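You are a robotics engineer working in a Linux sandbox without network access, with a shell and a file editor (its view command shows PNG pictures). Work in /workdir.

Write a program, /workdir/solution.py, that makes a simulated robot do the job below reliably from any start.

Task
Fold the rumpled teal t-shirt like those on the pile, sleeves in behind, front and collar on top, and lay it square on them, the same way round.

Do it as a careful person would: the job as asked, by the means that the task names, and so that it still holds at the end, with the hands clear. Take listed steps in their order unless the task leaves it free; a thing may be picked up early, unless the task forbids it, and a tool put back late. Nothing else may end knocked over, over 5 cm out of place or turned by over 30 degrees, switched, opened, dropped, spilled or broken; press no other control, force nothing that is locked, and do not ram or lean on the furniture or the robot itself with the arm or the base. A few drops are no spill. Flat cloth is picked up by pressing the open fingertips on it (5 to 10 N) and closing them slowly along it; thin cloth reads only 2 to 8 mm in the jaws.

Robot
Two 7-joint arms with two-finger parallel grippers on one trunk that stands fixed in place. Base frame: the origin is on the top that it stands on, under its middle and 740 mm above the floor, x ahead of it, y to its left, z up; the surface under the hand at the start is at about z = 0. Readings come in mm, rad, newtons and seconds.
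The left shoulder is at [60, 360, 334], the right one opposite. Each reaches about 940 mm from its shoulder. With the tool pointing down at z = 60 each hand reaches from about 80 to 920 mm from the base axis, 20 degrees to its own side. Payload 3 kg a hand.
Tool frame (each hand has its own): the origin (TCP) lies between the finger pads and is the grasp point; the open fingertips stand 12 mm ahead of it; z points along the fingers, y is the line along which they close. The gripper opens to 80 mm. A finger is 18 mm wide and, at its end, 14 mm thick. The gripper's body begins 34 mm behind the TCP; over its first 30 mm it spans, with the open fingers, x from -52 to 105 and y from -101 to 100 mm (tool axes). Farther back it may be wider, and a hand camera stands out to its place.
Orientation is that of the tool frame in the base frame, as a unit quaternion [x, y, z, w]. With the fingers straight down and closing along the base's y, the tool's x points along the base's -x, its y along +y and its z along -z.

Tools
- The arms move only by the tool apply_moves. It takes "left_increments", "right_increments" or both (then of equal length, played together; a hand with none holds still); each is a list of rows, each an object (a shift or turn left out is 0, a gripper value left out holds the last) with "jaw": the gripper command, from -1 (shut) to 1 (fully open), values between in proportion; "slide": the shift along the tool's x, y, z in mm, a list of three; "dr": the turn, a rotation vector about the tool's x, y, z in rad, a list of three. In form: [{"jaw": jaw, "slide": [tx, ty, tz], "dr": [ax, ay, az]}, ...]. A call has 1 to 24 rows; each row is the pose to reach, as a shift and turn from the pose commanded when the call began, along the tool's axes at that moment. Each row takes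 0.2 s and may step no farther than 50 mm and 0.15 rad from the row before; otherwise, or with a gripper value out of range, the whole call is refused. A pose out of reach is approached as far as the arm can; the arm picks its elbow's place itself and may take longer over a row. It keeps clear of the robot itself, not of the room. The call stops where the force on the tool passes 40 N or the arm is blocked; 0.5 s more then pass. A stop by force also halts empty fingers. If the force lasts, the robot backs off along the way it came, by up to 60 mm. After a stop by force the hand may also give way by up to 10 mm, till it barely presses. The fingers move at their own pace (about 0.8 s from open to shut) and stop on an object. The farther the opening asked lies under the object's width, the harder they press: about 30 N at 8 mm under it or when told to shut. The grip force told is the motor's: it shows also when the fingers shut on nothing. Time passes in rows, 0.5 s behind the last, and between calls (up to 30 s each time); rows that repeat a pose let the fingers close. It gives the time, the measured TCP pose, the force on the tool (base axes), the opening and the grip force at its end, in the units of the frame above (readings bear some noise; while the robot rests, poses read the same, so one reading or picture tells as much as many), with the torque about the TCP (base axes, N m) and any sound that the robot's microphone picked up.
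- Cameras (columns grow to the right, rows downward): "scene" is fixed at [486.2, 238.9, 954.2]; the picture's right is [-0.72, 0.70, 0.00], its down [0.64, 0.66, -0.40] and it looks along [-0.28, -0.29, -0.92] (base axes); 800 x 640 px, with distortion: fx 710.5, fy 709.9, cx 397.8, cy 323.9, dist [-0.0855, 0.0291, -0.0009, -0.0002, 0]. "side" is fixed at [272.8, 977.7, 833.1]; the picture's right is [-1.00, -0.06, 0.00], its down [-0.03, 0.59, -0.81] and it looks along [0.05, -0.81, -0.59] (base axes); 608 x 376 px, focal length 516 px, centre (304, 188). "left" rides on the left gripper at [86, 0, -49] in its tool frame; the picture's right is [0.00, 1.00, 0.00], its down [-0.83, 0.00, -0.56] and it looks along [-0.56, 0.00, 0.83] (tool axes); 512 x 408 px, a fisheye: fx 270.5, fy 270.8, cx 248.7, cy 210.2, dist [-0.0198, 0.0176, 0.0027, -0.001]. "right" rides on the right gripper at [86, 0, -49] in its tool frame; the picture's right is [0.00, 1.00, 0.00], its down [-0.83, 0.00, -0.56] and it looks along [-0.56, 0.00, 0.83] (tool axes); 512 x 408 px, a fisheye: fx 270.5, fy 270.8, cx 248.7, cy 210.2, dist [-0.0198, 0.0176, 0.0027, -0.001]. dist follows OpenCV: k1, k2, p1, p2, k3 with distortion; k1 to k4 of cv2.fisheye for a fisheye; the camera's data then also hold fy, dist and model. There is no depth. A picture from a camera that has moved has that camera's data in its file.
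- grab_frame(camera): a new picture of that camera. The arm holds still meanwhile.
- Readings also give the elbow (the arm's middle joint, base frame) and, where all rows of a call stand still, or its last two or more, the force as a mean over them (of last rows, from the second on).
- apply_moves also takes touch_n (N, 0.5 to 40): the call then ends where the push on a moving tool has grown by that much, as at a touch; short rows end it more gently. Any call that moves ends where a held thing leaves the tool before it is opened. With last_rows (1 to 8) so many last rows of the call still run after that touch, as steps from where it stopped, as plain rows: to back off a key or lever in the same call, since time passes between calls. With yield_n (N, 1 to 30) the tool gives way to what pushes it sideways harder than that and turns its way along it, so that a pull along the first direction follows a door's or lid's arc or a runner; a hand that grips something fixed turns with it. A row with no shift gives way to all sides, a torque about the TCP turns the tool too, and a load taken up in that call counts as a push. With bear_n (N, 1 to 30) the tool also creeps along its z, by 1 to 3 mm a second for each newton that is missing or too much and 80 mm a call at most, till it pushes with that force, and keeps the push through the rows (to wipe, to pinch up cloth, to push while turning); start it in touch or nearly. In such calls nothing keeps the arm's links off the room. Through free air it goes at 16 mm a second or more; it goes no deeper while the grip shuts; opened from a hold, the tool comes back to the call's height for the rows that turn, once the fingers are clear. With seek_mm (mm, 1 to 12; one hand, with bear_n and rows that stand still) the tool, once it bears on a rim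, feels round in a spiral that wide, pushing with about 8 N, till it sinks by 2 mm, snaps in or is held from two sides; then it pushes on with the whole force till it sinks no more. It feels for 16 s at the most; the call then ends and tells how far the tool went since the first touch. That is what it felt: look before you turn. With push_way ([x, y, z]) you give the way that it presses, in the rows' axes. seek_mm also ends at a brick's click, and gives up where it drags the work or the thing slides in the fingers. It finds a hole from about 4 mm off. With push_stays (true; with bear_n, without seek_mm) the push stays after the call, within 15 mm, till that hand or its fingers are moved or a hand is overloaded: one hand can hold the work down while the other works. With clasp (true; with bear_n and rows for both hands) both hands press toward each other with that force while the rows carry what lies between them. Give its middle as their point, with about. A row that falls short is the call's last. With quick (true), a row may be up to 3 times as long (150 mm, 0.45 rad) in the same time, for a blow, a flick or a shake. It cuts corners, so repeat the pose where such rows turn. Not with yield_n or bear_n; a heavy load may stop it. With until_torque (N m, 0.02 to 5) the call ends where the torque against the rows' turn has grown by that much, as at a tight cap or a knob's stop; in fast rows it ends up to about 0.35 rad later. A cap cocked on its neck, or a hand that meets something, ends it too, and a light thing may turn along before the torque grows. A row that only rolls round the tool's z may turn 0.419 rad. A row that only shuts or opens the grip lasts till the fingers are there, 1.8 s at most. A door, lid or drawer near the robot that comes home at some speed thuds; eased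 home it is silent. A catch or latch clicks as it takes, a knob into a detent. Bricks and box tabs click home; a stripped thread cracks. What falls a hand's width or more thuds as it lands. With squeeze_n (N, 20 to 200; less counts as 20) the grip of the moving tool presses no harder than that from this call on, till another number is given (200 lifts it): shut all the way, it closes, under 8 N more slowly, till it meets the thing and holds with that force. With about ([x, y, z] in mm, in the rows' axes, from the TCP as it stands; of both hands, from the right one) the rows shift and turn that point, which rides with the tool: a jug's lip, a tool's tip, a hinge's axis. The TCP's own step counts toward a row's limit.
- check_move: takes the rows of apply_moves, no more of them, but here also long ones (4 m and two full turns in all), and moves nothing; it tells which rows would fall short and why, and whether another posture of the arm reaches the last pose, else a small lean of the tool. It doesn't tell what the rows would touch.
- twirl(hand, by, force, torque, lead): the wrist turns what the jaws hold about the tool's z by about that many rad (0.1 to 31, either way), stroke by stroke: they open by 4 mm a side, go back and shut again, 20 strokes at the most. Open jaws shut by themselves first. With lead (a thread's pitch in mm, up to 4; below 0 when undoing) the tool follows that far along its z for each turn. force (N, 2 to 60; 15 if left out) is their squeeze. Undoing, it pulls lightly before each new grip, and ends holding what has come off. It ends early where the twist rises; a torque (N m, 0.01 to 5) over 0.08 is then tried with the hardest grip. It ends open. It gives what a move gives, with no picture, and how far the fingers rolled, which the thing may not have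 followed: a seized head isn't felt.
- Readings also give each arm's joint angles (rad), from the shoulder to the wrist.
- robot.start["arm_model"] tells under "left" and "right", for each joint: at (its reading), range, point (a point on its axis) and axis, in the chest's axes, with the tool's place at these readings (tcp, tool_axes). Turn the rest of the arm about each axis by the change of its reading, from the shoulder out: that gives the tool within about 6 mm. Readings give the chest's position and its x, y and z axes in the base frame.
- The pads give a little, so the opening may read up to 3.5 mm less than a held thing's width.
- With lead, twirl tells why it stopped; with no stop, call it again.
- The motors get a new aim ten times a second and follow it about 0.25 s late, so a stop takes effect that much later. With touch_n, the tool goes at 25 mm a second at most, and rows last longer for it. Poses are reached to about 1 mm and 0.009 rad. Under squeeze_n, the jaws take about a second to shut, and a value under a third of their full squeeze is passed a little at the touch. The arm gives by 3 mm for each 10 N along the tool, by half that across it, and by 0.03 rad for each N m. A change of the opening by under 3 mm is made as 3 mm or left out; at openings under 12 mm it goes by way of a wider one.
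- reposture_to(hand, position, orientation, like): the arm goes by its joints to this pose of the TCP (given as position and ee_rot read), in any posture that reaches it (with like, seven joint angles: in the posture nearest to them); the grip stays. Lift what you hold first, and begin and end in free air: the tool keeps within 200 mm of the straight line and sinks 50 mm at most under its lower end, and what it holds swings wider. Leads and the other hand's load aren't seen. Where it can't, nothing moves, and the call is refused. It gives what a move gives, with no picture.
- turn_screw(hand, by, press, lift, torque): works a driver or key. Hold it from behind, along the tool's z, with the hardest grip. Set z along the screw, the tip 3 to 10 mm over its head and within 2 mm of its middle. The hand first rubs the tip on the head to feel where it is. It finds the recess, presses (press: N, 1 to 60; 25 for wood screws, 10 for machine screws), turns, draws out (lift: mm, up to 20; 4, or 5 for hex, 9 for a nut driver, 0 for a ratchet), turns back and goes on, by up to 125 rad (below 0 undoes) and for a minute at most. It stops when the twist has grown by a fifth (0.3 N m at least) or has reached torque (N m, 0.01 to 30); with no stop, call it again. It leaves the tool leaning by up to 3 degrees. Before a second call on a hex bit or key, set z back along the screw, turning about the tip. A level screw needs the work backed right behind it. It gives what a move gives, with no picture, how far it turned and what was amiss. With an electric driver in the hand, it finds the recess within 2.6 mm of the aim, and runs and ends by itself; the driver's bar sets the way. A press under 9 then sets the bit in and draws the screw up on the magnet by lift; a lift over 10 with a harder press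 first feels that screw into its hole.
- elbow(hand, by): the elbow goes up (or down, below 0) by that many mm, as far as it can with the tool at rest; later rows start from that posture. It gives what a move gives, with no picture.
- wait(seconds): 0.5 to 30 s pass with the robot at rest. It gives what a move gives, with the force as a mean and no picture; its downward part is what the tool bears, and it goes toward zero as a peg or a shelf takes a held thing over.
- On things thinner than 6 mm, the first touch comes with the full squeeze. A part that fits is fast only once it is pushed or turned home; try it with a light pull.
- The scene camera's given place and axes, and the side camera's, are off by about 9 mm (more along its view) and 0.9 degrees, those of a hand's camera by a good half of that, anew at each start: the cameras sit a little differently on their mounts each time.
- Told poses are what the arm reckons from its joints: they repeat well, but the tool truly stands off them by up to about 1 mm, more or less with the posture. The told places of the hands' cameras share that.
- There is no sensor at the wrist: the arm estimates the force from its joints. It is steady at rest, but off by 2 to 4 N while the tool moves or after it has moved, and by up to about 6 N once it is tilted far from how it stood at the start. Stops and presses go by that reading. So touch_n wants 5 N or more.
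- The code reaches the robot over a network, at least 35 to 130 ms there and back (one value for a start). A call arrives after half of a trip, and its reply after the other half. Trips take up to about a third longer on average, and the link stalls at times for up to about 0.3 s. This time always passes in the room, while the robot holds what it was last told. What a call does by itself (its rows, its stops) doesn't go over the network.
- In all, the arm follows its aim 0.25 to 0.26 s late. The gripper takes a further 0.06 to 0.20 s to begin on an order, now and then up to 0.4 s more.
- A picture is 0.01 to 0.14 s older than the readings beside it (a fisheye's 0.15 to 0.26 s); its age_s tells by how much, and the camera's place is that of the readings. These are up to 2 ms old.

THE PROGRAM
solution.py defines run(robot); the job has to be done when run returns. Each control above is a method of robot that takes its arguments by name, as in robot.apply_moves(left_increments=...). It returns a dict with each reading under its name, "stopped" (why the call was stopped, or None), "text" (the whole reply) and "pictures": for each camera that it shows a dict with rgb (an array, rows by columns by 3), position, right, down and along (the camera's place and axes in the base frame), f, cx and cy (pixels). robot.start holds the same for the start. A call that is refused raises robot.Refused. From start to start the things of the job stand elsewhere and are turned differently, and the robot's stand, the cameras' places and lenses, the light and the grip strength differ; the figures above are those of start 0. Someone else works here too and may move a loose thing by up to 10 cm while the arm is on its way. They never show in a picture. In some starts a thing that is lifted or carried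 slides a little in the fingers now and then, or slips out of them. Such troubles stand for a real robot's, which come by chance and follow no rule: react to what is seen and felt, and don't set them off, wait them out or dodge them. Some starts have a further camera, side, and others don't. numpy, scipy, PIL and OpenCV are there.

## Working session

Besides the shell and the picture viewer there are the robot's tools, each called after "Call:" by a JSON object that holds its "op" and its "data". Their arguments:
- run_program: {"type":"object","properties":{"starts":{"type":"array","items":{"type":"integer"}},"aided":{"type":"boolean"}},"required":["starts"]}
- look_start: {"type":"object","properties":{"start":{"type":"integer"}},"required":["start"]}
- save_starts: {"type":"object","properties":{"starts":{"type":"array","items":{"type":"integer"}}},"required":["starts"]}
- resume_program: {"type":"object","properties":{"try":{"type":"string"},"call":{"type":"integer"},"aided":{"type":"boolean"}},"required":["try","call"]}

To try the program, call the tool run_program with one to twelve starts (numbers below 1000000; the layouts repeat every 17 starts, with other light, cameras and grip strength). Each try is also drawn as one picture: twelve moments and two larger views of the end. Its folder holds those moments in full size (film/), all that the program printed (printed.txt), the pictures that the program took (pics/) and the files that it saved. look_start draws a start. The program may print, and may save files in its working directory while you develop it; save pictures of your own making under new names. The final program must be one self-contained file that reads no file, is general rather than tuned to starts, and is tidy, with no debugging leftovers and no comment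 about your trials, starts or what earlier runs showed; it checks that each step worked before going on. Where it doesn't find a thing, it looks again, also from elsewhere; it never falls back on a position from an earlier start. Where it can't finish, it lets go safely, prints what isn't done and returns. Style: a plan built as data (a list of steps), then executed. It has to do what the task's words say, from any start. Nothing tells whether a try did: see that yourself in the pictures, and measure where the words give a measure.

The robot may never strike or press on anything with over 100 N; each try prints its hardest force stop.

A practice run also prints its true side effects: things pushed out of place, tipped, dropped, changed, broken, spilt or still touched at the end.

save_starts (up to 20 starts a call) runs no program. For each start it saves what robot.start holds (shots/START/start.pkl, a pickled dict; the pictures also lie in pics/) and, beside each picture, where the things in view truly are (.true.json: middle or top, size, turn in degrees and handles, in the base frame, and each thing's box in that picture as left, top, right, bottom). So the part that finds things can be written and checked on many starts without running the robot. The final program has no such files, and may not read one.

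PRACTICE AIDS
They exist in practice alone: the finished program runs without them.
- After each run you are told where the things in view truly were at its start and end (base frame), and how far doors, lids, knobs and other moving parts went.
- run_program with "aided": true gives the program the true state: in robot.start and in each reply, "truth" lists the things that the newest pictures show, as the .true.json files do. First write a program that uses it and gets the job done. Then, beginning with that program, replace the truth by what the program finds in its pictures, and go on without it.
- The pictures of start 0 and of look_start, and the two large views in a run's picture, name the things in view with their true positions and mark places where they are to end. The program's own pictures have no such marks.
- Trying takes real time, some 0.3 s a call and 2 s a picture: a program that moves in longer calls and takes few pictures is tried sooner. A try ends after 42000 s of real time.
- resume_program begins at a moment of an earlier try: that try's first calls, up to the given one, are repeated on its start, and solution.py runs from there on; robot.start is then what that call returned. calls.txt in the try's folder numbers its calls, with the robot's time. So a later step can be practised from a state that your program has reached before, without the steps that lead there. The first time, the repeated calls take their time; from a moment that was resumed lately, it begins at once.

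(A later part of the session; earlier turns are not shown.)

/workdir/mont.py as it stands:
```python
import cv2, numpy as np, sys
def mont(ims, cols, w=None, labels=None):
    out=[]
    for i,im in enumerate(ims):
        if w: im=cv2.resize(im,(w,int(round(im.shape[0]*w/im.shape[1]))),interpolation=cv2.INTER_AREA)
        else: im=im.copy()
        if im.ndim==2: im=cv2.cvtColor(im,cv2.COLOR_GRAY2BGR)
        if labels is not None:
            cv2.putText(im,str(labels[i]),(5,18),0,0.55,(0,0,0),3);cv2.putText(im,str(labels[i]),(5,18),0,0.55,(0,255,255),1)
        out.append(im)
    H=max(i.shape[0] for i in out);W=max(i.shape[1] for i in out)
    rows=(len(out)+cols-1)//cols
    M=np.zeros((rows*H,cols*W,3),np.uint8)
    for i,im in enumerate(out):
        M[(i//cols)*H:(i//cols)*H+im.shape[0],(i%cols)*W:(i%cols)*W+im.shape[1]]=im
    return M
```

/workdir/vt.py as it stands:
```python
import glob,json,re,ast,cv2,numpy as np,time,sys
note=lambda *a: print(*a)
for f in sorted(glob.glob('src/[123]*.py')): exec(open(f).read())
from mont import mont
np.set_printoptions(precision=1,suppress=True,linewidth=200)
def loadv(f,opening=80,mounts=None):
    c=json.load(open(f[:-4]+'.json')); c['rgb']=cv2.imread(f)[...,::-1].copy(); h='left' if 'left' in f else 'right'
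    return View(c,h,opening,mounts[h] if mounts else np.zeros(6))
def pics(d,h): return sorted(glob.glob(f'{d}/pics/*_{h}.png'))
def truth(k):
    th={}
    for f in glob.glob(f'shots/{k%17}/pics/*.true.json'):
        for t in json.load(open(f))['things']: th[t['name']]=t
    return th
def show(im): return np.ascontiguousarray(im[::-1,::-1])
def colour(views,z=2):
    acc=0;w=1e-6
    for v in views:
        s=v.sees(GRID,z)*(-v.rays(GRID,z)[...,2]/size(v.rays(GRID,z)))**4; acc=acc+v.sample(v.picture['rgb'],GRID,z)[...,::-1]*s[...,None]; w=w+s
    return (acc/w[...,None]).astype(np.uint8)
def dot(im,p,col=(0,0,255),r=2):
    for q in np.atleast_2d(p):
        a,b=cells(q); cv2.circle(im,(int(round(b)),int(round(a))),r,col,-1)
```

View /workdir/tmp/a.png

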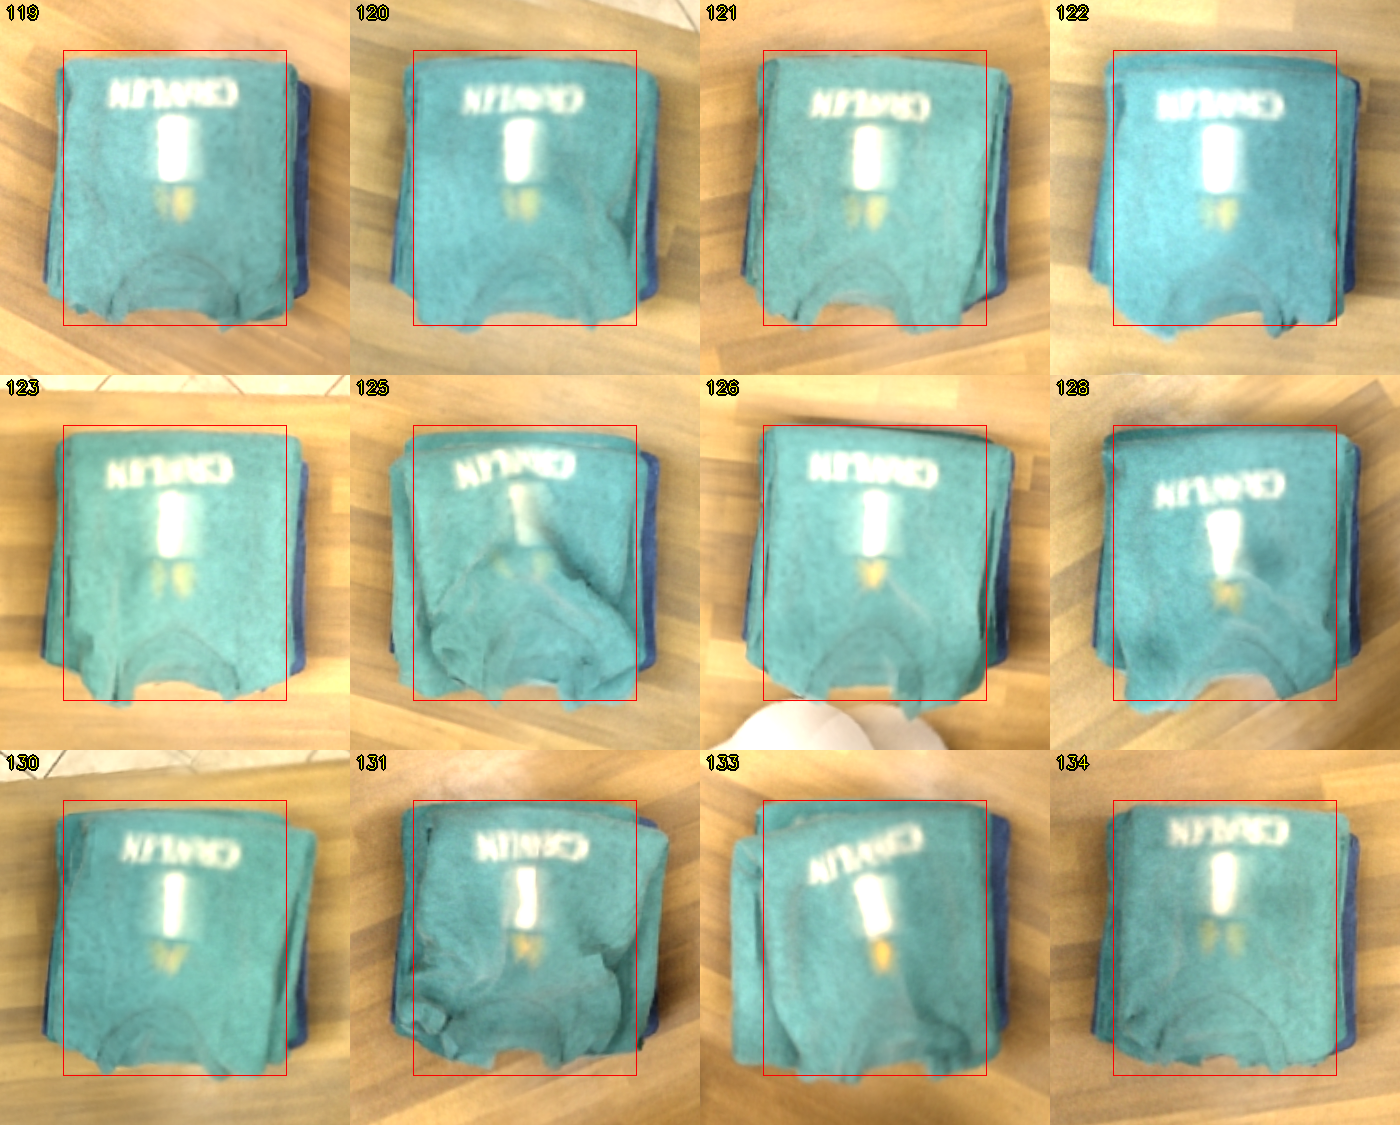

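```bash
cd /workdir && for s in flat turned strip packet; do python st.py 018 $s; cp tmp/a.png tmp/s_$s.png; done; for k in 125 131 133 119; do echo == $k; grep -v "^  pic\|moved?" runs/018_start$k/log.txt | cut -c1-170 | grep -v "^\[.*\(END\|hang\|laid\|up \|rolled\|folded\|carried\)"; done
```

```text
== 125
layout None {}
table 556.0 -568.0 pile [338.3 128.7] 16.498 216.821 178.134
hem run 196.0 79696.0
hem run 196.0 79696.0
[17.4 r180 c16] pinched | l [369, -127, 13] Fz6 o3.8 | r [515, -321, 16] Fz8 o2.6 | q [1.0, 0.6, -0.0, 2.1, 0.1, 0.3, -0.2] [0.0, 0.5, 0.0, 2.5, 0.1, 0.2, -2.0]
hem [array([ 367.3, -124.6]), array([ 515.3, -321.9])] 25.709 274 lay 401.0 17.058 -427.942
flat [401.3 -39.9] -85.85 418.53 294.558 125248.0
[39.5 r705 c32] pinched | l [498, -80, 15] Fz8 o3.8 | r [506, -410, 15] Fz8 o3.8 | q [0.4, 0.8, 0.4, 1.8, -0.5, 0.7, -0.4] [-0.2, 0.4, 0.0, 2.5, -0.4, 0.2, -1.3]
turn [[ 496.3  -78.2]
 [ 505.1 -411.1]] side 133.678 strip [207.  -76.9] -78.212
turned [198.1 -83.9] -76.196 length 429.986 width 237.95 out 0.98 print 0.0
[59.2 r1123 c48] pinched | l [529, -114, 15] Fz8 o3.8 | r [516, -433, 14] Fz7 o3.5 | q [0.6, 0.9, 0.3, 1.6, -0.4, 0.7, -0.3] [-0.3, 0.5, 0.1, 2.5, -0.5, 0.2, -1.6]
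side [106.  414.8] [313.9 225.4] [118.9  38.4] pull 50.948 aim [316.6 -45.4] -86.196
strip [ 434.8 -468.3] 92.967 length 429.741 width 186.509 190.861 print 0.0
[75.0 r1497 c61] pinched | l [337, -64, 17] Fz7 o3.2 | r [492, -57, 18] Fz7 o4.2 | q [0.6, 0.6, 0.4, 2.3, -1.1, 0.5, 1.9] [0.2, 0.6, 0.4, 2.1, -0.1, 0.6, -2.6]
across 158.509 [423.  421.3] slide 140
hem now 145.039
packet [ 416.4 -126.7] 92.266 length 212.493 width 192.293 print 1764.0 area 37824.0
[95.5 r2188 c79] pinched | l [356, -313, 18] Fz9 o7.4 | r [495, -306, 20] Fz11 o9.0 | q [0.9, 1.1, 0.5, 1.2, -0.8, 1.0, 1.7] [-0.1, 0.5, 0.2, 2.4, 0.1, 0.5, -3.2]
stack 148 -208.476
left behind 0.0
left behind 0.0
[107.6 r2950 c88] placed | l [263, 187, 78] Fz1 o6.1 | r [293, 41, 79] Fz-2 o8.3 | q [0.8, -0.1, -0.1, 3.0, 0.4, 0.5, -1.1] [0.5, 0.3, 0.5, 2.6, 0.3, 0.1, -1.1]
laid on pile: height 72 candle 39.735 1.444 turn -0.214 overhang 17.801
== 131
layout None {}
table 556.0 -470.0 pile [304.9 195.6] -23.232 221.363 181.141
hem run 192.0 80084.0
hem run 192.0 80084.0
[16.7 r196 c16] pinched | l [406, -28, 14] Fz6 o2.5 | r [474, -260, 16] Fz6 o4.0 | q [0.8, 0.5, 0.1, 2.3, -0.0, 0.2, -0.7] [0.3, 0.4, -0.0, 2.6, 0.4, 0.1, -1.8]
hem [array([405.2, -25.8]), array([ 472.7, -261.5])] 4.345 274 lay 401.0 81.0 -364.0
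flat [409.5  36. ] -85.392 424.496 290.212 118244.0
[38.9 r735 c32] pinched | l [505, -3, 15] Fz7 o3.2 | r [506, -343, 15] Fz8 o3.2 | q [-0.3, 1.1, 1.0, 2.0, -1.3, 1.0, -0.1] [0.1, 0.4, -0.1, 2.5, -0.2, 0.2, -1.3]
turn [[ 504.8   -1.5]
 [ 504.1 -343.5]] side 120.802 strip [207.  -31.9] -78.212
turned [209.9 -57.2] -77.051 length 425.64 width 241.372 out 3.68 print 0.0
[60.4 r1168 c48] pinched | l [529, -97, 15] Fz8 o2.2 | r [527, -407, 15] Fz6 o2.9 | q [-0.0, 1.2, 1.0, 1.6, -1.2, 1.1, 0.0] [0.0, 0.5, -0.1, 2.5, -0.1, 0.2, -1.8]
side [108.  411.9] [301.7 229.1] [106.7  42.1] pull 45.756 aim [323.1 -21.8] -87.0
strip [ 406.  -441.1] 87.769 length 419.023 width 181.537 195.336 print 0.0
[75.8 r1553 c61] pinched | l [346, -44, 19] Fz7 o2.9 | r [497, -59, 18] Fz6 o5.0 | q [0.1, 0.7, 0.8, 2.3, -1.4, 0.7, 1.9] [0.7, 0.6, -0.1, 2.1, 0.4, 0.6, -2.8]
across 153.537 [409.4 398.6] slide 100
hem now 90.048
packet [ 414.9 -153.4] 90.985 length 211.933 width 199.0 print 4020.0 area 38832.0
[94.9 r2190 c79] pinched | l [348, -330, 20] Fz8 o8.6 | r [489, -326, 18] Fz8 o9.4 | q [0.8, 1.2, 0.7, 1.1, -1.0, 1.1, 1.7] [0.4, 0.5, -0.3, 2.4, 0.5, 0.6, -3.5]
stack 148 -199.102
left behind 0.0
left behind 0.0
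[106.8 r2943 c88] placed | l [295, 284, 78] Fz-1 o7.6 | r [226, 152, 79] Fz-0 o9.0 | q [0.4, -0.1, -0.2, 2.9, 0.4, 0.6, -2.2] [1.3, 0.4, -0.1, 2.4, -0.1, 0.1, 0.2]
laid on pile: height 66 candle 32.56 -1.986 turn -1.253 overhang 22.416
== 133
layout None {}
table 556.0 -468.0 pile [273.6 219.8] 25.885 218.96 178.981
hem run 196.0 80068.0
hem run 196.0 80068.0
[16.9 r222 c16] pinched | l [355, -16, 13] Fz7 o3.5 | r [493, -217, 16] Fz7 o3.7 | q [0.8, 0.5, 0.1, 2.4, -0.1, 0.2, -0.2] [0.4, 0.5, -0.1, 2.5, 0.3, 0.2, -1.9]
hem [array([354.2, -15. ]), array([ 492.1, -218.5])] 22.57 274 lay 401.0 97.051 -347.949
flat [411.7  51.4] -88.304 428.65 294.117 129236.0
[37.1 r709 c32] pinched | l [505, 8, 15] Fz7 o4.4 | r [509, -332, 15] Fz8 o4.6 | q [-0.3, 1.0, 1.0, 2.0, -1.2, 0.9, -0.1] [0.1, 0.4, -0.1, 2.5, -0.2, 0.2, -1.3]
turn [[ 505.     9.2]
 [ 508.8 -332.5]] side 142.704 strip [207.   13.1] -78.212
turned [200.9  -0.9] -75.934 length 434.502 width 244.826 out 2.078 print 0.0
[56.2 r1089 c48] pinched | l [529, -22, 15] Fz9 o2.3 | r [521, -344, 15] Fz11 o3.0 | q [-0.2, 1.1, 0.9, 1.8, -1.1, 1.0, 0.0] [0.1, 0.5, -0.1, 2.5, -0.2, 0.2, -1.6]
side [ 98.  410.6] [312.9 227.8] [117.9  40.8] pull 47.353 aim [315.   37.2] -85.934
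strip [ 438.3 -387.3] 93.417 length 436.221 width 189.713 197.705 print 0.0
[71.8 r1435 c61] pinched | l [336, 10, 17] Fz8 o4.8 | r [493, 26, 18] Fz5 o3.0 | q [-1.6, -0.5, 2.6, 2.6, 0.1, 0.1, 1.1] [0.9, 0.7, -0.2, 1.9, 0.5, 0.7, -2.9]
across 161.713 [417.9 422.7] slide 60
hem now 66.259
packet [ 416.2 -129. ] 89.775 length 207.126 width 196.368 print 3224.0 area 39356.0
[92.3 r2075 c79] pinched | l [348, -311, 17] Fz8 o6.9 | r [486, -308, 20] Fz8 o8.3 | q [1.2, 1.0, 0.0, 1.3, -0.4, 0.8, 1.5] [0.6, 0.5, -0.4, 2.4, 0.6, 0.6, -3.5]
stack 148 -205.009
left behind 0.0
left behind 0.0
[104.4 r2795 c88] placed | l [217, 275, 114] Fz-0 o5.8 | r [248, 129, 79] Fz1 o7.4 | q [1.4, -0.4, -1.3, 3.0, -0.2, 1.1, -0.8] [1.4, 0.4, -0.2, 2.4, 0.8, 0.3, -1.5]
laid on pile: height 66 candle 19.638 -0.297 turn 10.875 overhang 25.088
== 119
layout None {}
table 608.0 -520.0 pile [388.4 210.4] 28.014 218.044 178.201
hem run 192.0 79756.0
hem run 192.0 79756.0
[18.4 r233 c16] pinched | l [399, -154, 14] Fz10 o2.5 | r [532, -357, 15] Fz6 o2.8 | q [0.9, 0.7, 0.0, 2.0, -0.0, 0.4, -0.2] [0.1, 0.5, -0.1, 2.4, 0.3, 0.3, -2.2]
hem [array([ 397.9, -151.3]), array([ 532.5, -357.8])] 21.322 274 lay 433.0 91.0 -354.0
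flat [442.8  30.8] -87.775 423.817 307.42 136596.0
[40.5 r724 c32] pinched | l [538, -12, 15] Fz8 o3.7 | r [538, -343, 16] Fz7 o3.9 | q [0.3, 0.7, 0.3, 1.9, -0.5, 0.6, -0.6] [0.0, 0.5, -0.0, 2.4, -0.3, 0.2, -1.3]
turn [[ 536.5  -10.6]
 [ 535.8 -344.4]] side 135.403 strip [259.  -11.9] -78.212
turned [257.9 -12.6] -78.518 length 435.959 width 247.813 out 5.96 print 0.0
[60.7 r1122 c48] pinched | l [582, -46, 15] Fz9 o2.1 | r [574, -368, 15] Fz6 o2.1 | q [0.5, 0.8, 0.2, 1.7, -0.3, 0.7, -0.5] [-0.0, 0.5, 0.0, 2.3, -0.2, 0.3, -1.6]
side [ 96.  411.3] [309.3 238.6] [114.3  51.6] pull 25.258 aim [341.3  13.2] -87.0
strip [ 456.  -415.4] 92.85 length 436.726 width 185.859 187.156 print 0.0
[77.3 r1518 c61] pinched | l [360, -11, 18] Fz7 o4.4 | r [513, -2, 18] Fz6 o4.6 | q [0.4, 0.5, 0.4, 2.4, -1.2, 0.5, 2.0] [0.6, 0.7, 0.0, 1.9, 0.3, 0.7, -2.8]
across 157.859 [423.5 423.6] slide 95
hem now 104.151
packet [ 446.5 -115. ] 89.945 length 206.911 width 186.48 print 4528.0 area 37740.0
[99.2 r2250 c79] pinched | l [377, -294, 20] Fz9 o8.1 | r [517, -293, 20] Fz10 o8.7 | q [-1.4, -1.2, 2.4, 1.3, 0.6, 0.9, 0.9] [0.3, 0.5, -0.2, 2.3, 0.4, 0.6, -3.3]
stack 148 -203.142
left behind 0.0
left behind 0.0
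[114.3 r3143 c88] placed | l [308, 255, 79] Fz1 o7.4 | r [370, 118, 78] Fz-0 o8.1 | q [1.1, -0.1, -0.8, 3.0, 0.3, 0.5, -1.2] [1.0, 0.5, 0.0, 2.2, 0.5, 0.4, -1.5]
laid on pile: height 66 candle 21.377 1.657 turn 1.243 overhang 17.977
```

View /workdir/tmp/s_flat.png

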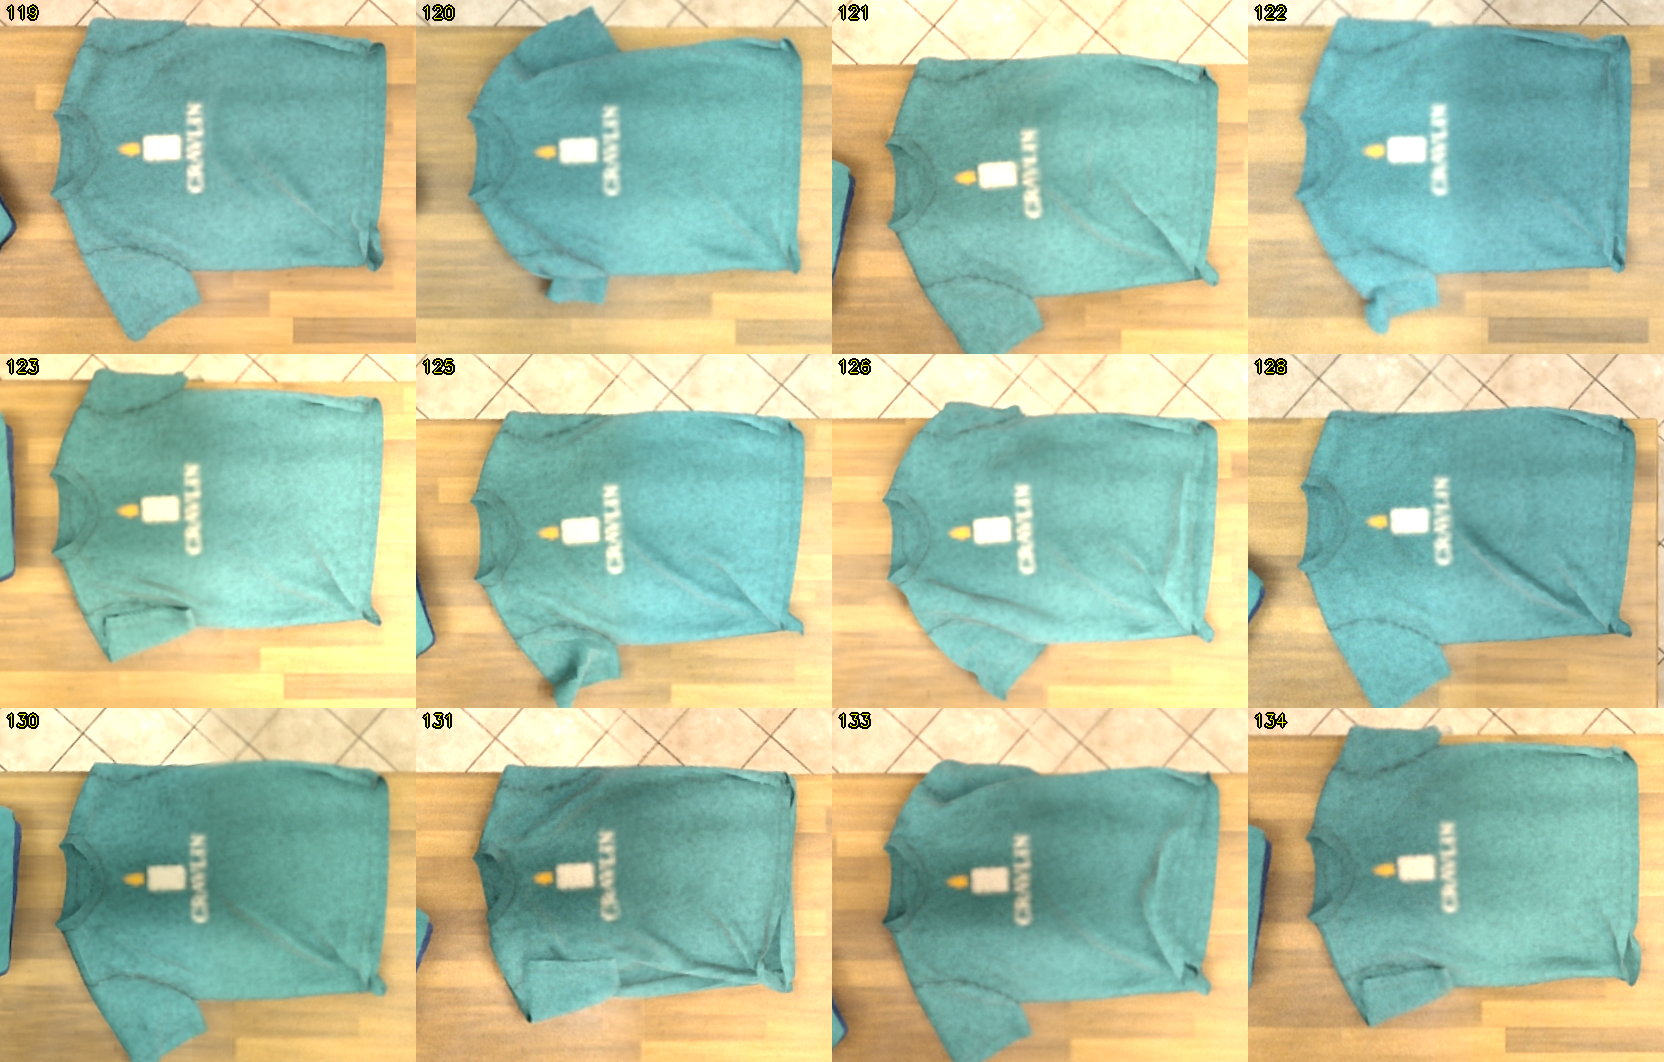

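View /workdir/tmp/s_turned.png

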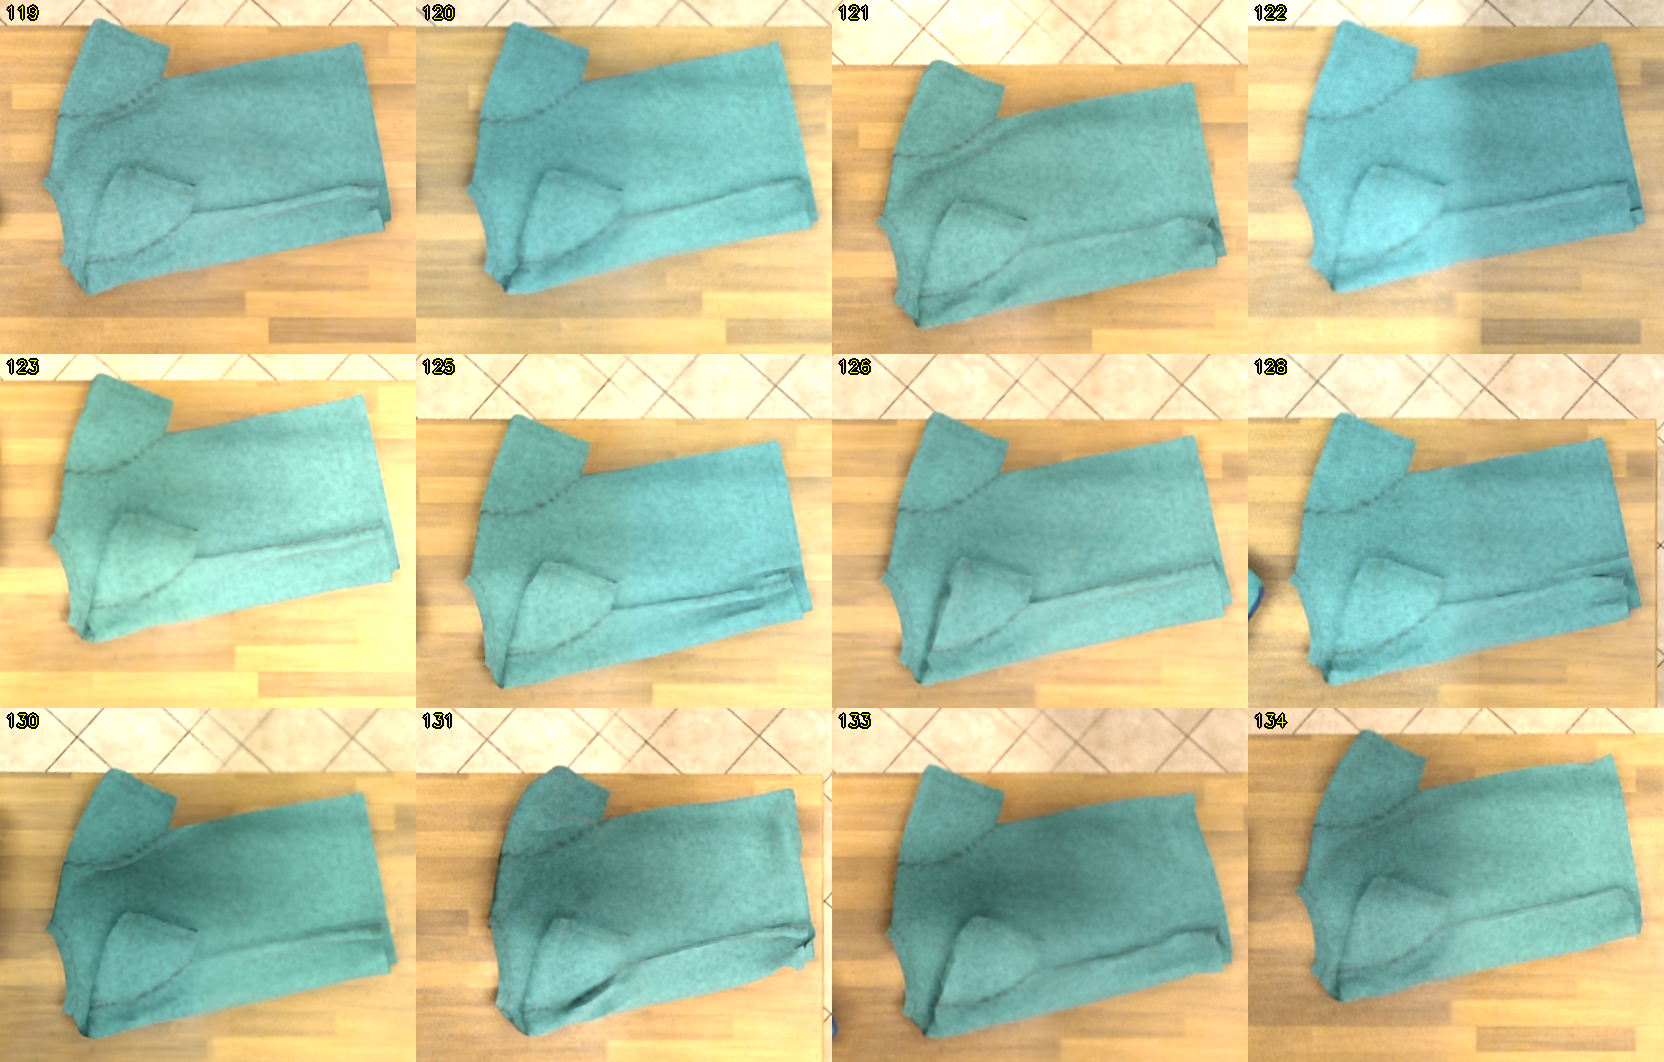

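View /workdir/tmp/s_strip.png

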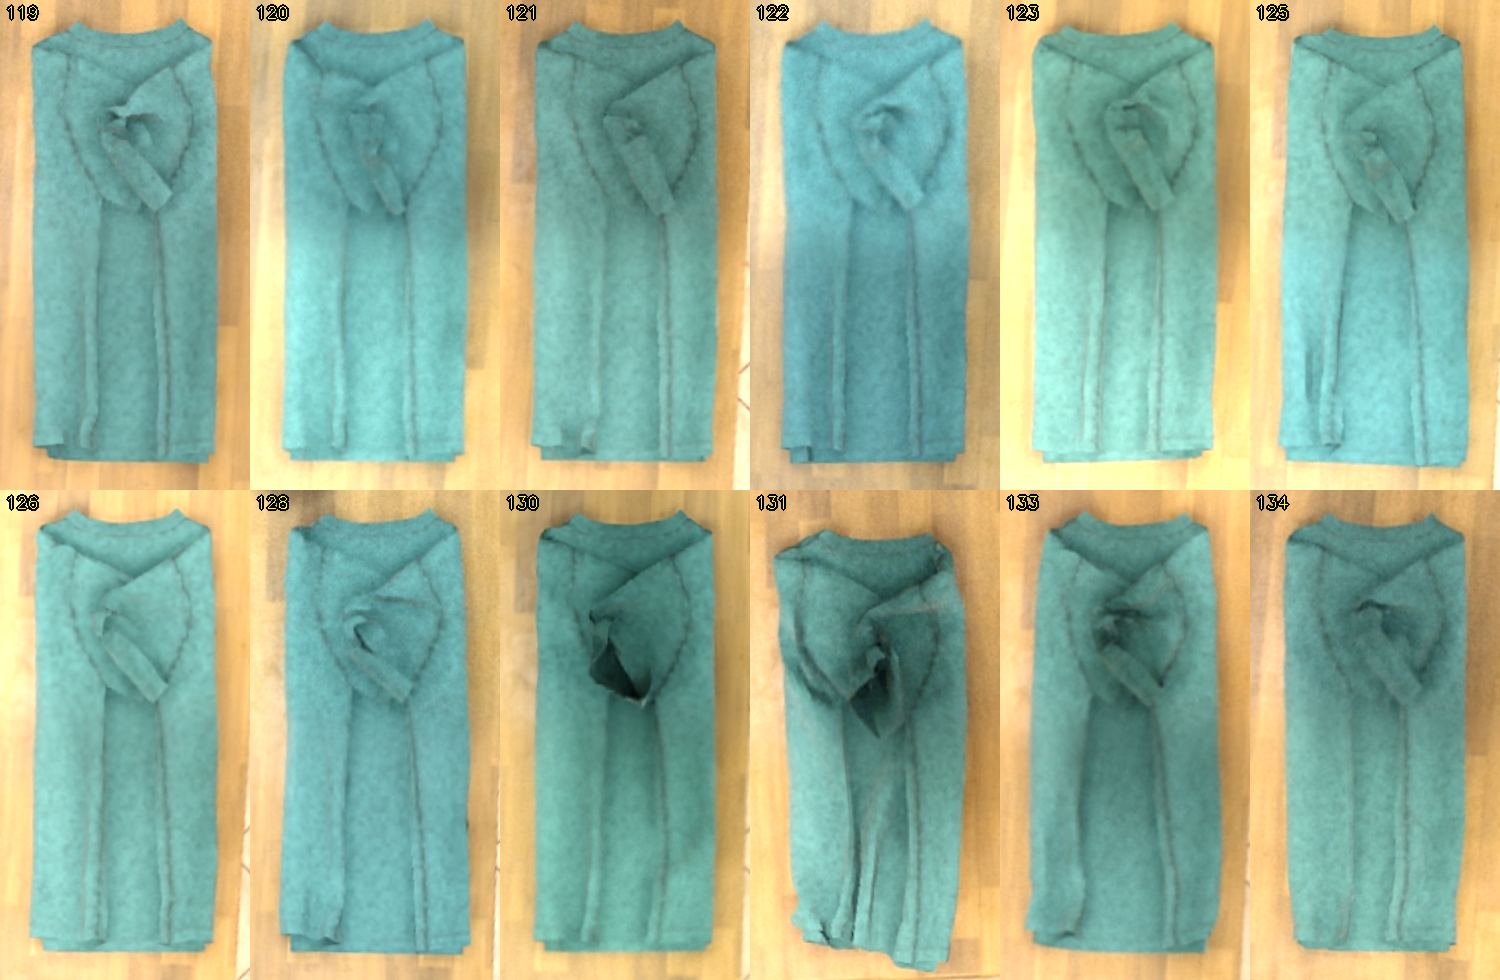

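View /workdir/tmp/s_packet.png

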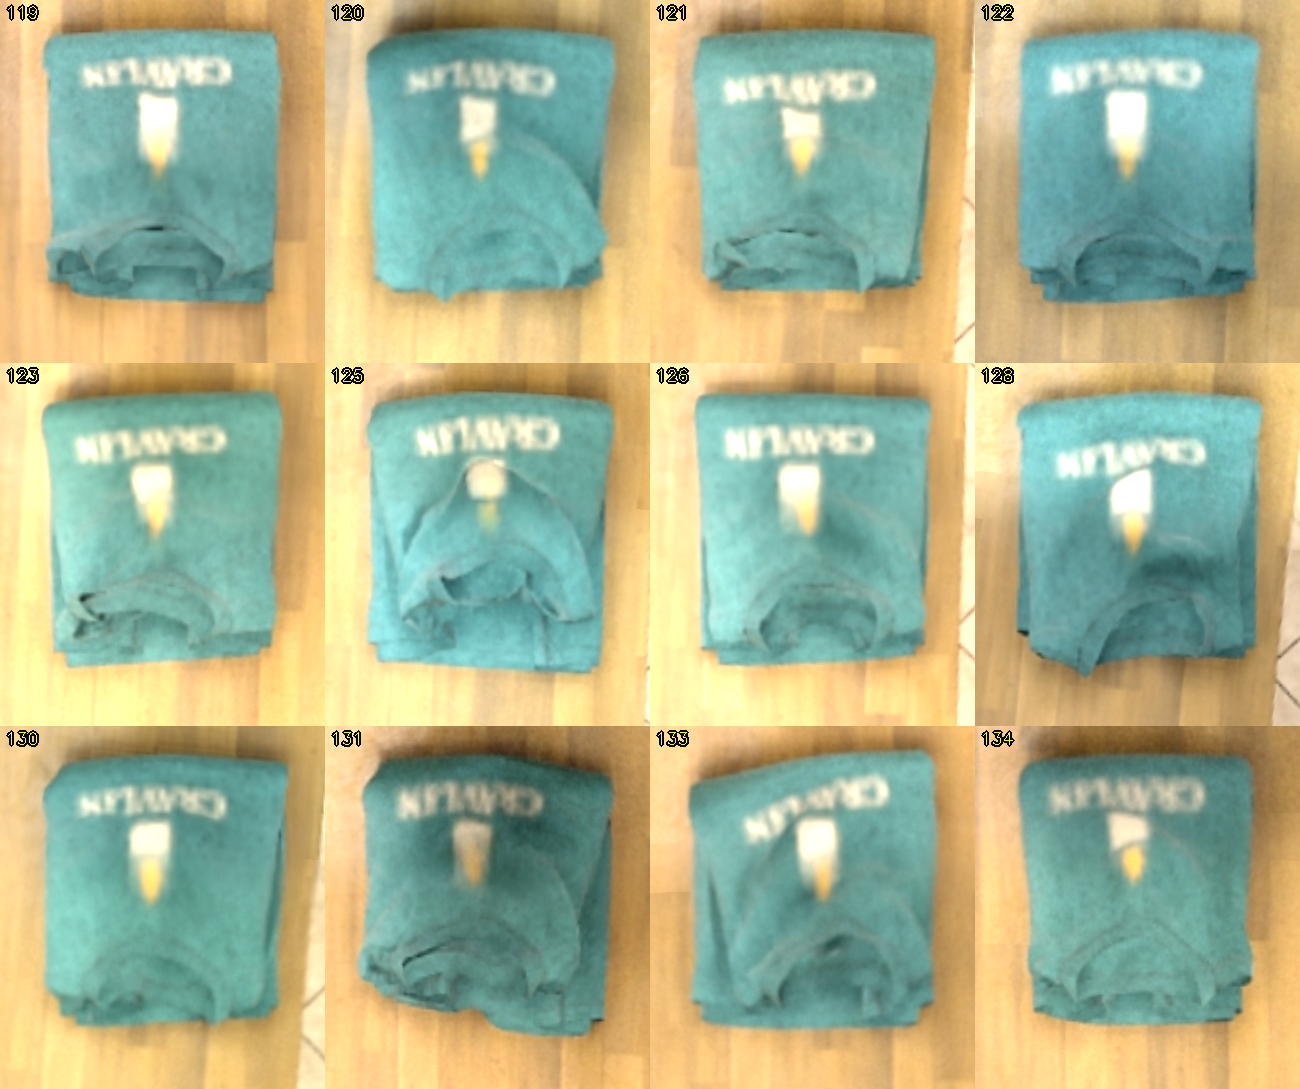

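```bash
cd /workdir && for d in runs/018_start* runs/011_start*; do echo -n "${d#runs/} "; grep -B1 "^across" $d/log.txt | sed 's/| q.*//; s/\[[0-9.]* r[0-9]* c[0-9]*\] pinched//' | tr '\n' ' '; grep "\] rolled\|\] folded" $d/log.txt | sed 's/| q.*//' | grep -o " o[0-9.]*" | tr '\n' ' '; grep "^hem now" $d/log.txt | tr '\n' ' '; grep "^packet" $d/log.txt | cut -d']' -f2 | cut -c1-40; done; cat seq.py | head -30; ls runs/018_start125/pics | head -80 | tr '\n' ' '
```

```text
018_start119  | l [360, -11, 18] Fz7 o4.4 | r [513, -2, 18] Fz6 o4.6  across 157.859 [423.5 423.6] slide 95  o4.1  o4.6  o4.4  o4.8 hem now 104.151  89.945 length 206.911 width 186.48 prin
018_start120  | l [360, 33, 19] Fz8 o4.7 | r [513, 44, 18] Fz7 o3.9  across 155.905 [422. 424.] slide 55  o4.7  o3.9  o4.9  o3.9 hem now 62.879  92.75 length 204.075 width 190.399 prin
018_start121  | l [347, -91, 19] Fz5 o5.8 | r [498, -81, 20] Fz5 o4.6  across 156.966 [419.9 421.4] slide 165  o5.4  o2.6  o5.9  o2.6 hem now 166.424  93.608 length 197.678 width 188.987 pri
018_start122  | l [360, 40, 19] Fz8 o6.5 | r [514, 52, 18] Fz6 o3.8  across 158.184 [421.1 423. ] slide 45  o3.5  o3.8  o3.6  o3.8 hem now 42.397  92.596 length 206.741 width 192.921 pri
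018_start123  | l [360, -35, 18] Fz6 o4.0 | r [514, -28, 19] Fz6 o3.6  across 156.474 [425.2 420. ] slide 125  o3.8  o3.1  o3.8  o3.4 hem now 130.024  92.582 length 207.439 width 185.427 pri
018_start125  | l [337, -64, 17] Fz7 o3.2 | r [492, -57, 18] Fz7 o4.2  across 158.509 [423.  421.3] slide 140  o2.9  o3.8  o2.9  o4.2 hem now 145.039  92.266 length 212.493 width 192.293 pri
018_start126  | l [343, 36, 18] Fz6 o5.5 | r [494, 46, 19] Fz7 o2.9  across 156.684 [426.4 424.8] slide 45  o5.1  o2.6  o5.3  o2.9 hem now 38.565  91.615 length 206.918 width 186.069 pri
018_start128  | l [345, -14, 18] Fz6 o4.9 | r [501, -6, 18] Fz5 o4.2  across 159.904 [422.8 424.8] slide 90  o4.5  o4.2  o4.5  o4.2 hem now 93.867  95.48 length 214.241 width 195.297 prin
018_start130  | l [350, -4, 19] Fz6 o4.3 | r [498, 4, 18] Fz6 o5.3  across 152.648 [421.6 423.1] slide 80  o4.0  o5.0  o4.3  o5.0 hem now 85.01  94.912 length 204.643 width 192.821 pri
018_start131  | l [346, -44, 19] Fz7 o2.9 | r [497, -59, 18] Fz6 o5.0  across 153.537 [409.4 398.6] slide 100  o2.9  o4.3  o2.9  o4.7 hem now 90.048  90.985 length 211.933 width 199.0 print
018_start133  | l [336, 10, 17] Fz8 o4.8 | r [493, 26, 18] Fz5 o3.0  across 161.713 [417.9 422.7] slide 60  o4.6  o3.0  o4.6  o3.0 hem now 66.259  89.775 length 207.126 width 196.368 pri
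018_start134  | l [359, -78, 18] Fz6 o4.4 | r [509, -68, 19] Fz5 o3.9  across 153.257 [422.7 420.8] slide 165  o4.1  o2.9  o4.4  o3.1 hem now 171.447  89.469 length 203.87 width 181.612 prin
011_start101  | l [361, 19, 18] Fz6 o4.1 | r [513, 26, 18] Fz6 o3.6  across 158.282 [424.  422.6] slide 70  o3.9  o3.6  o4.1  o3.6 hem now 78.576  94.918 length 203.616 width 188.17 prin
011_start85  | l [364, -24, 19] Fz5 o3.8 | r [514, -27, 20] Fz8 o3.5  across 155.084 [423.8 412.8] slide 110  o3.5  o3.5  o3.8  o3.5 hem now 112.516  90.927 length 204.996 width 183.578 pri
011_start86  | l [363, 33, 18] Fz5 o6.0 | r [506, 46, 19] Fz6 o3.1  across 150.0 [419.9 424.4] slide 55  o4.9  o2.9  o5.9  o2.9 hem now 58.497  93.501 length 210.062 width 182.085 pri
011_start87  | l [350, -89, 18] Fz6 o4.9 | r [503, -86, 17] Fz5 o4.6  across 158.828 [425.2 422.5] slide 170  o4.6  o4.4  o4.9  o4.6 hem now 175.544  93.466 length 203.171 width 190.743 pri
011_start88  | l [360, 38, 18] Fz8 o4.0 | r [512, 46, 19] Fz6 o3.2  across 158.232 [423.6 421.3] slide 50  o3.6  o3.2  o4.0  o3.2 hem now 40.014  90.406 length 194.997 width 190.848 pri
011_start92  | l [339, 39, 18] Fz5 o4.1 | r [497, 47, 18] Fz6 o4.1  across 164.79 [418.  417.8] slide 35  o4.1  o3.8  o4.3  o4.1 hem now 26.915  93.183 length 205.904 width 196.319 pri
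011_start93  | l [358, -14, 18] Fz6 o3.9 | r [508, -1, 18] Fz6 o3.9  across 156.503 [424.3 426.3] slide 105  o3.9  o3.9  o3.9  o3.9 hem now 116.266  95.52 length 200.908 width 187.989 prin
011_start94  | l [339, -31, 17] Fz5 o3.7 | r [496, -22, 18] Fz6 o3.7  across 161.898 [420.6 419.7] slide 105  o3.7  o3.0  o3.7  o3.0 hem now 112.868  91.166 length 200.715 width 195.967 pri
011_start96  | l [346, -11, 17] Fz6 o4.5 | r [503, -4, 17] Fz6 o4.1  across 162.795 [420.3 421.6] slide 85  o4.5  o4.0  o4.5  o4.1 hem now 92.107  90.732 length 202.888 width 193.296 pri
011_start97  | l [334, -18, 17] Fz7 o4.4 | r [487, -5, 18] Fz7 o3.7  across 158.991 [422.8 425. ] slide 95  o4.1  o3.7  o4.1  o3.7 hem now 98.456  91.655 length 206.42 width 198.708 prin
011_start98  | l [360, -41, 19] Fz7 o3.8 | r [507, -26, 19] Fz6 o4.0  across 152.846 [421.2 424.6] slide 125  o3.6  o3.6  o3.6  o3.6 hem now 128.825  92.322 length 212.384 width 181.376 pri
011_start99  | l [334, 28, 16] Fz5 o3.5 | r [489, 35, 18] Fz5 o2.8  across 162.792 [420.8 417. ] slide 45  o3.5  o2.8  o3.5  o2.8 hem now 36.094  92.411 length 210.93 width 197.034 prin
"""seq.py RUN starts... : the pictures round the stacking"""
import sys,glob,cv2,numpy as np,os
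from mont import mont
ims=[];lab=[]
for s in sys.argv[2:]:
    d=f'runs/{sys.argv[1]}_start{s}'
    L=sorted(glob.glob(d+'/pics/*_left.png'));R=sorted(glob.glob(d+'/pics/*_right.png'));S=sorted(glob.glob(d+'/pics/*_side.png'));C=sorted(glob.glob(d+'/pics/*_scene.png'))
    n=lambda f:int(os.path.basename(f)[:3])
    k=14 # carried
    from st import stages
    st=stages(d); key=[q for q in st if 'after carried' in q or q=='hover 4' or 'after END stack' in q]
    a=n(st['hover 4'][0]); b=n(st['after END stack'][1])
    fs=sorted([f for f in L+R+S+C if a<=n(f)<=b-2],key=n)
    fs=[f for f in fs][:7]
    print(s,[os.path.basename(f) for f in fs])
    row=[cv2.resize(cv2.imread(f),(400,320)) for f in fs[2:]]
    row+= [np.zeros((320,400,3),np.uint8)]*(5-len(row))
    ims+=row; lab+=[s+' '+os.path.basename(f) for f in fs[2:]]+['']*(7-len(fs))
cv2.imwrite('tmp/a.png',mont([np.clip(i*1.3,0,255).astype(np.uint8) for i in ims],5,None,lab))
000_left.json 000_left.png 000_right.json 000_right.png 000_scene.json 000_scene.png 000_side.json 000_side.png 002_left.json 002_left.png 003_right.json 003_right.png 005_left.json 005_left.png 006_right.json 006_right.png 009_left.json 009_left.png 010_right.json 010_right.png 011_scene.json 011_scene.png 012_side.json 012_side.png 014_left.json 014_left.png 015_right.json 015_right.png 020_side.json 020_side.png 023_side.json 023_side.png 028_left.json 028_left.png 029_right.json 029_right.png 030_scene.json 030_scene.png 031_side.json 031_side.png 033_left.json 033_left.png 034_right.json 034_right.png 039_left.json 039_left.png 040_right.json 040_right.png 046_left.json 046_left.png 047_right.json 047_right.png 048_scene.json 048_scene.png 049_side.json 049_side.png 051_left.json 051_left.png 052_right.json 052_right.png 061_left.json 061_left.png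 062_right.json 062_right.png 063_scene.json 063_scene.png 064_side.json 064_side.png 066_left.json 066_left.png 067_right.json 067_right.png 072_side.json 072_side.png 073_left.json 073_left.png 074_right.json 074_right.png 077_side.json 077_side.png 
```

```bash
cd /workdir && cat > tmp/x.py <<'E'
import sys,glob,cv2,numpy as np,os,json
sys.path.insert(0,'.')
from mont import mont
ims=[];lab=[]
for s in sys.argv[2:]:
    d=f'runs/{sys.argv[1]}_start{s}/pics'
    for n in ('072_side','073_left','074_right','077_side'):
        f=f'{d}/{n}.png'
        if not os.path.exists(f): ims.append(np.zeros((408,512,3),np.uint8)); lab.append(s); continue
        im=cv2.imread(f)
        if 'side' in n: im=cv2.resize(im[20:220,130:380],(512,408),interpolation=cv2.INTER_CUBIC)
        ims.append(np.clip(im*1.4,0,255).astype(np.uint8)); lab.append(s+' '+n)
cv2.imwrite('tmp/a.png',mont(ims,4,None,lab))
E
ls runs/018_start133/pics | grep -c side; ls runs/018_start119/pics | grep -c side;ls runs/018_start122/pics | grep -c side; python tmp/x.py 018 125 133 119 122
```

```text
24
24
24
```

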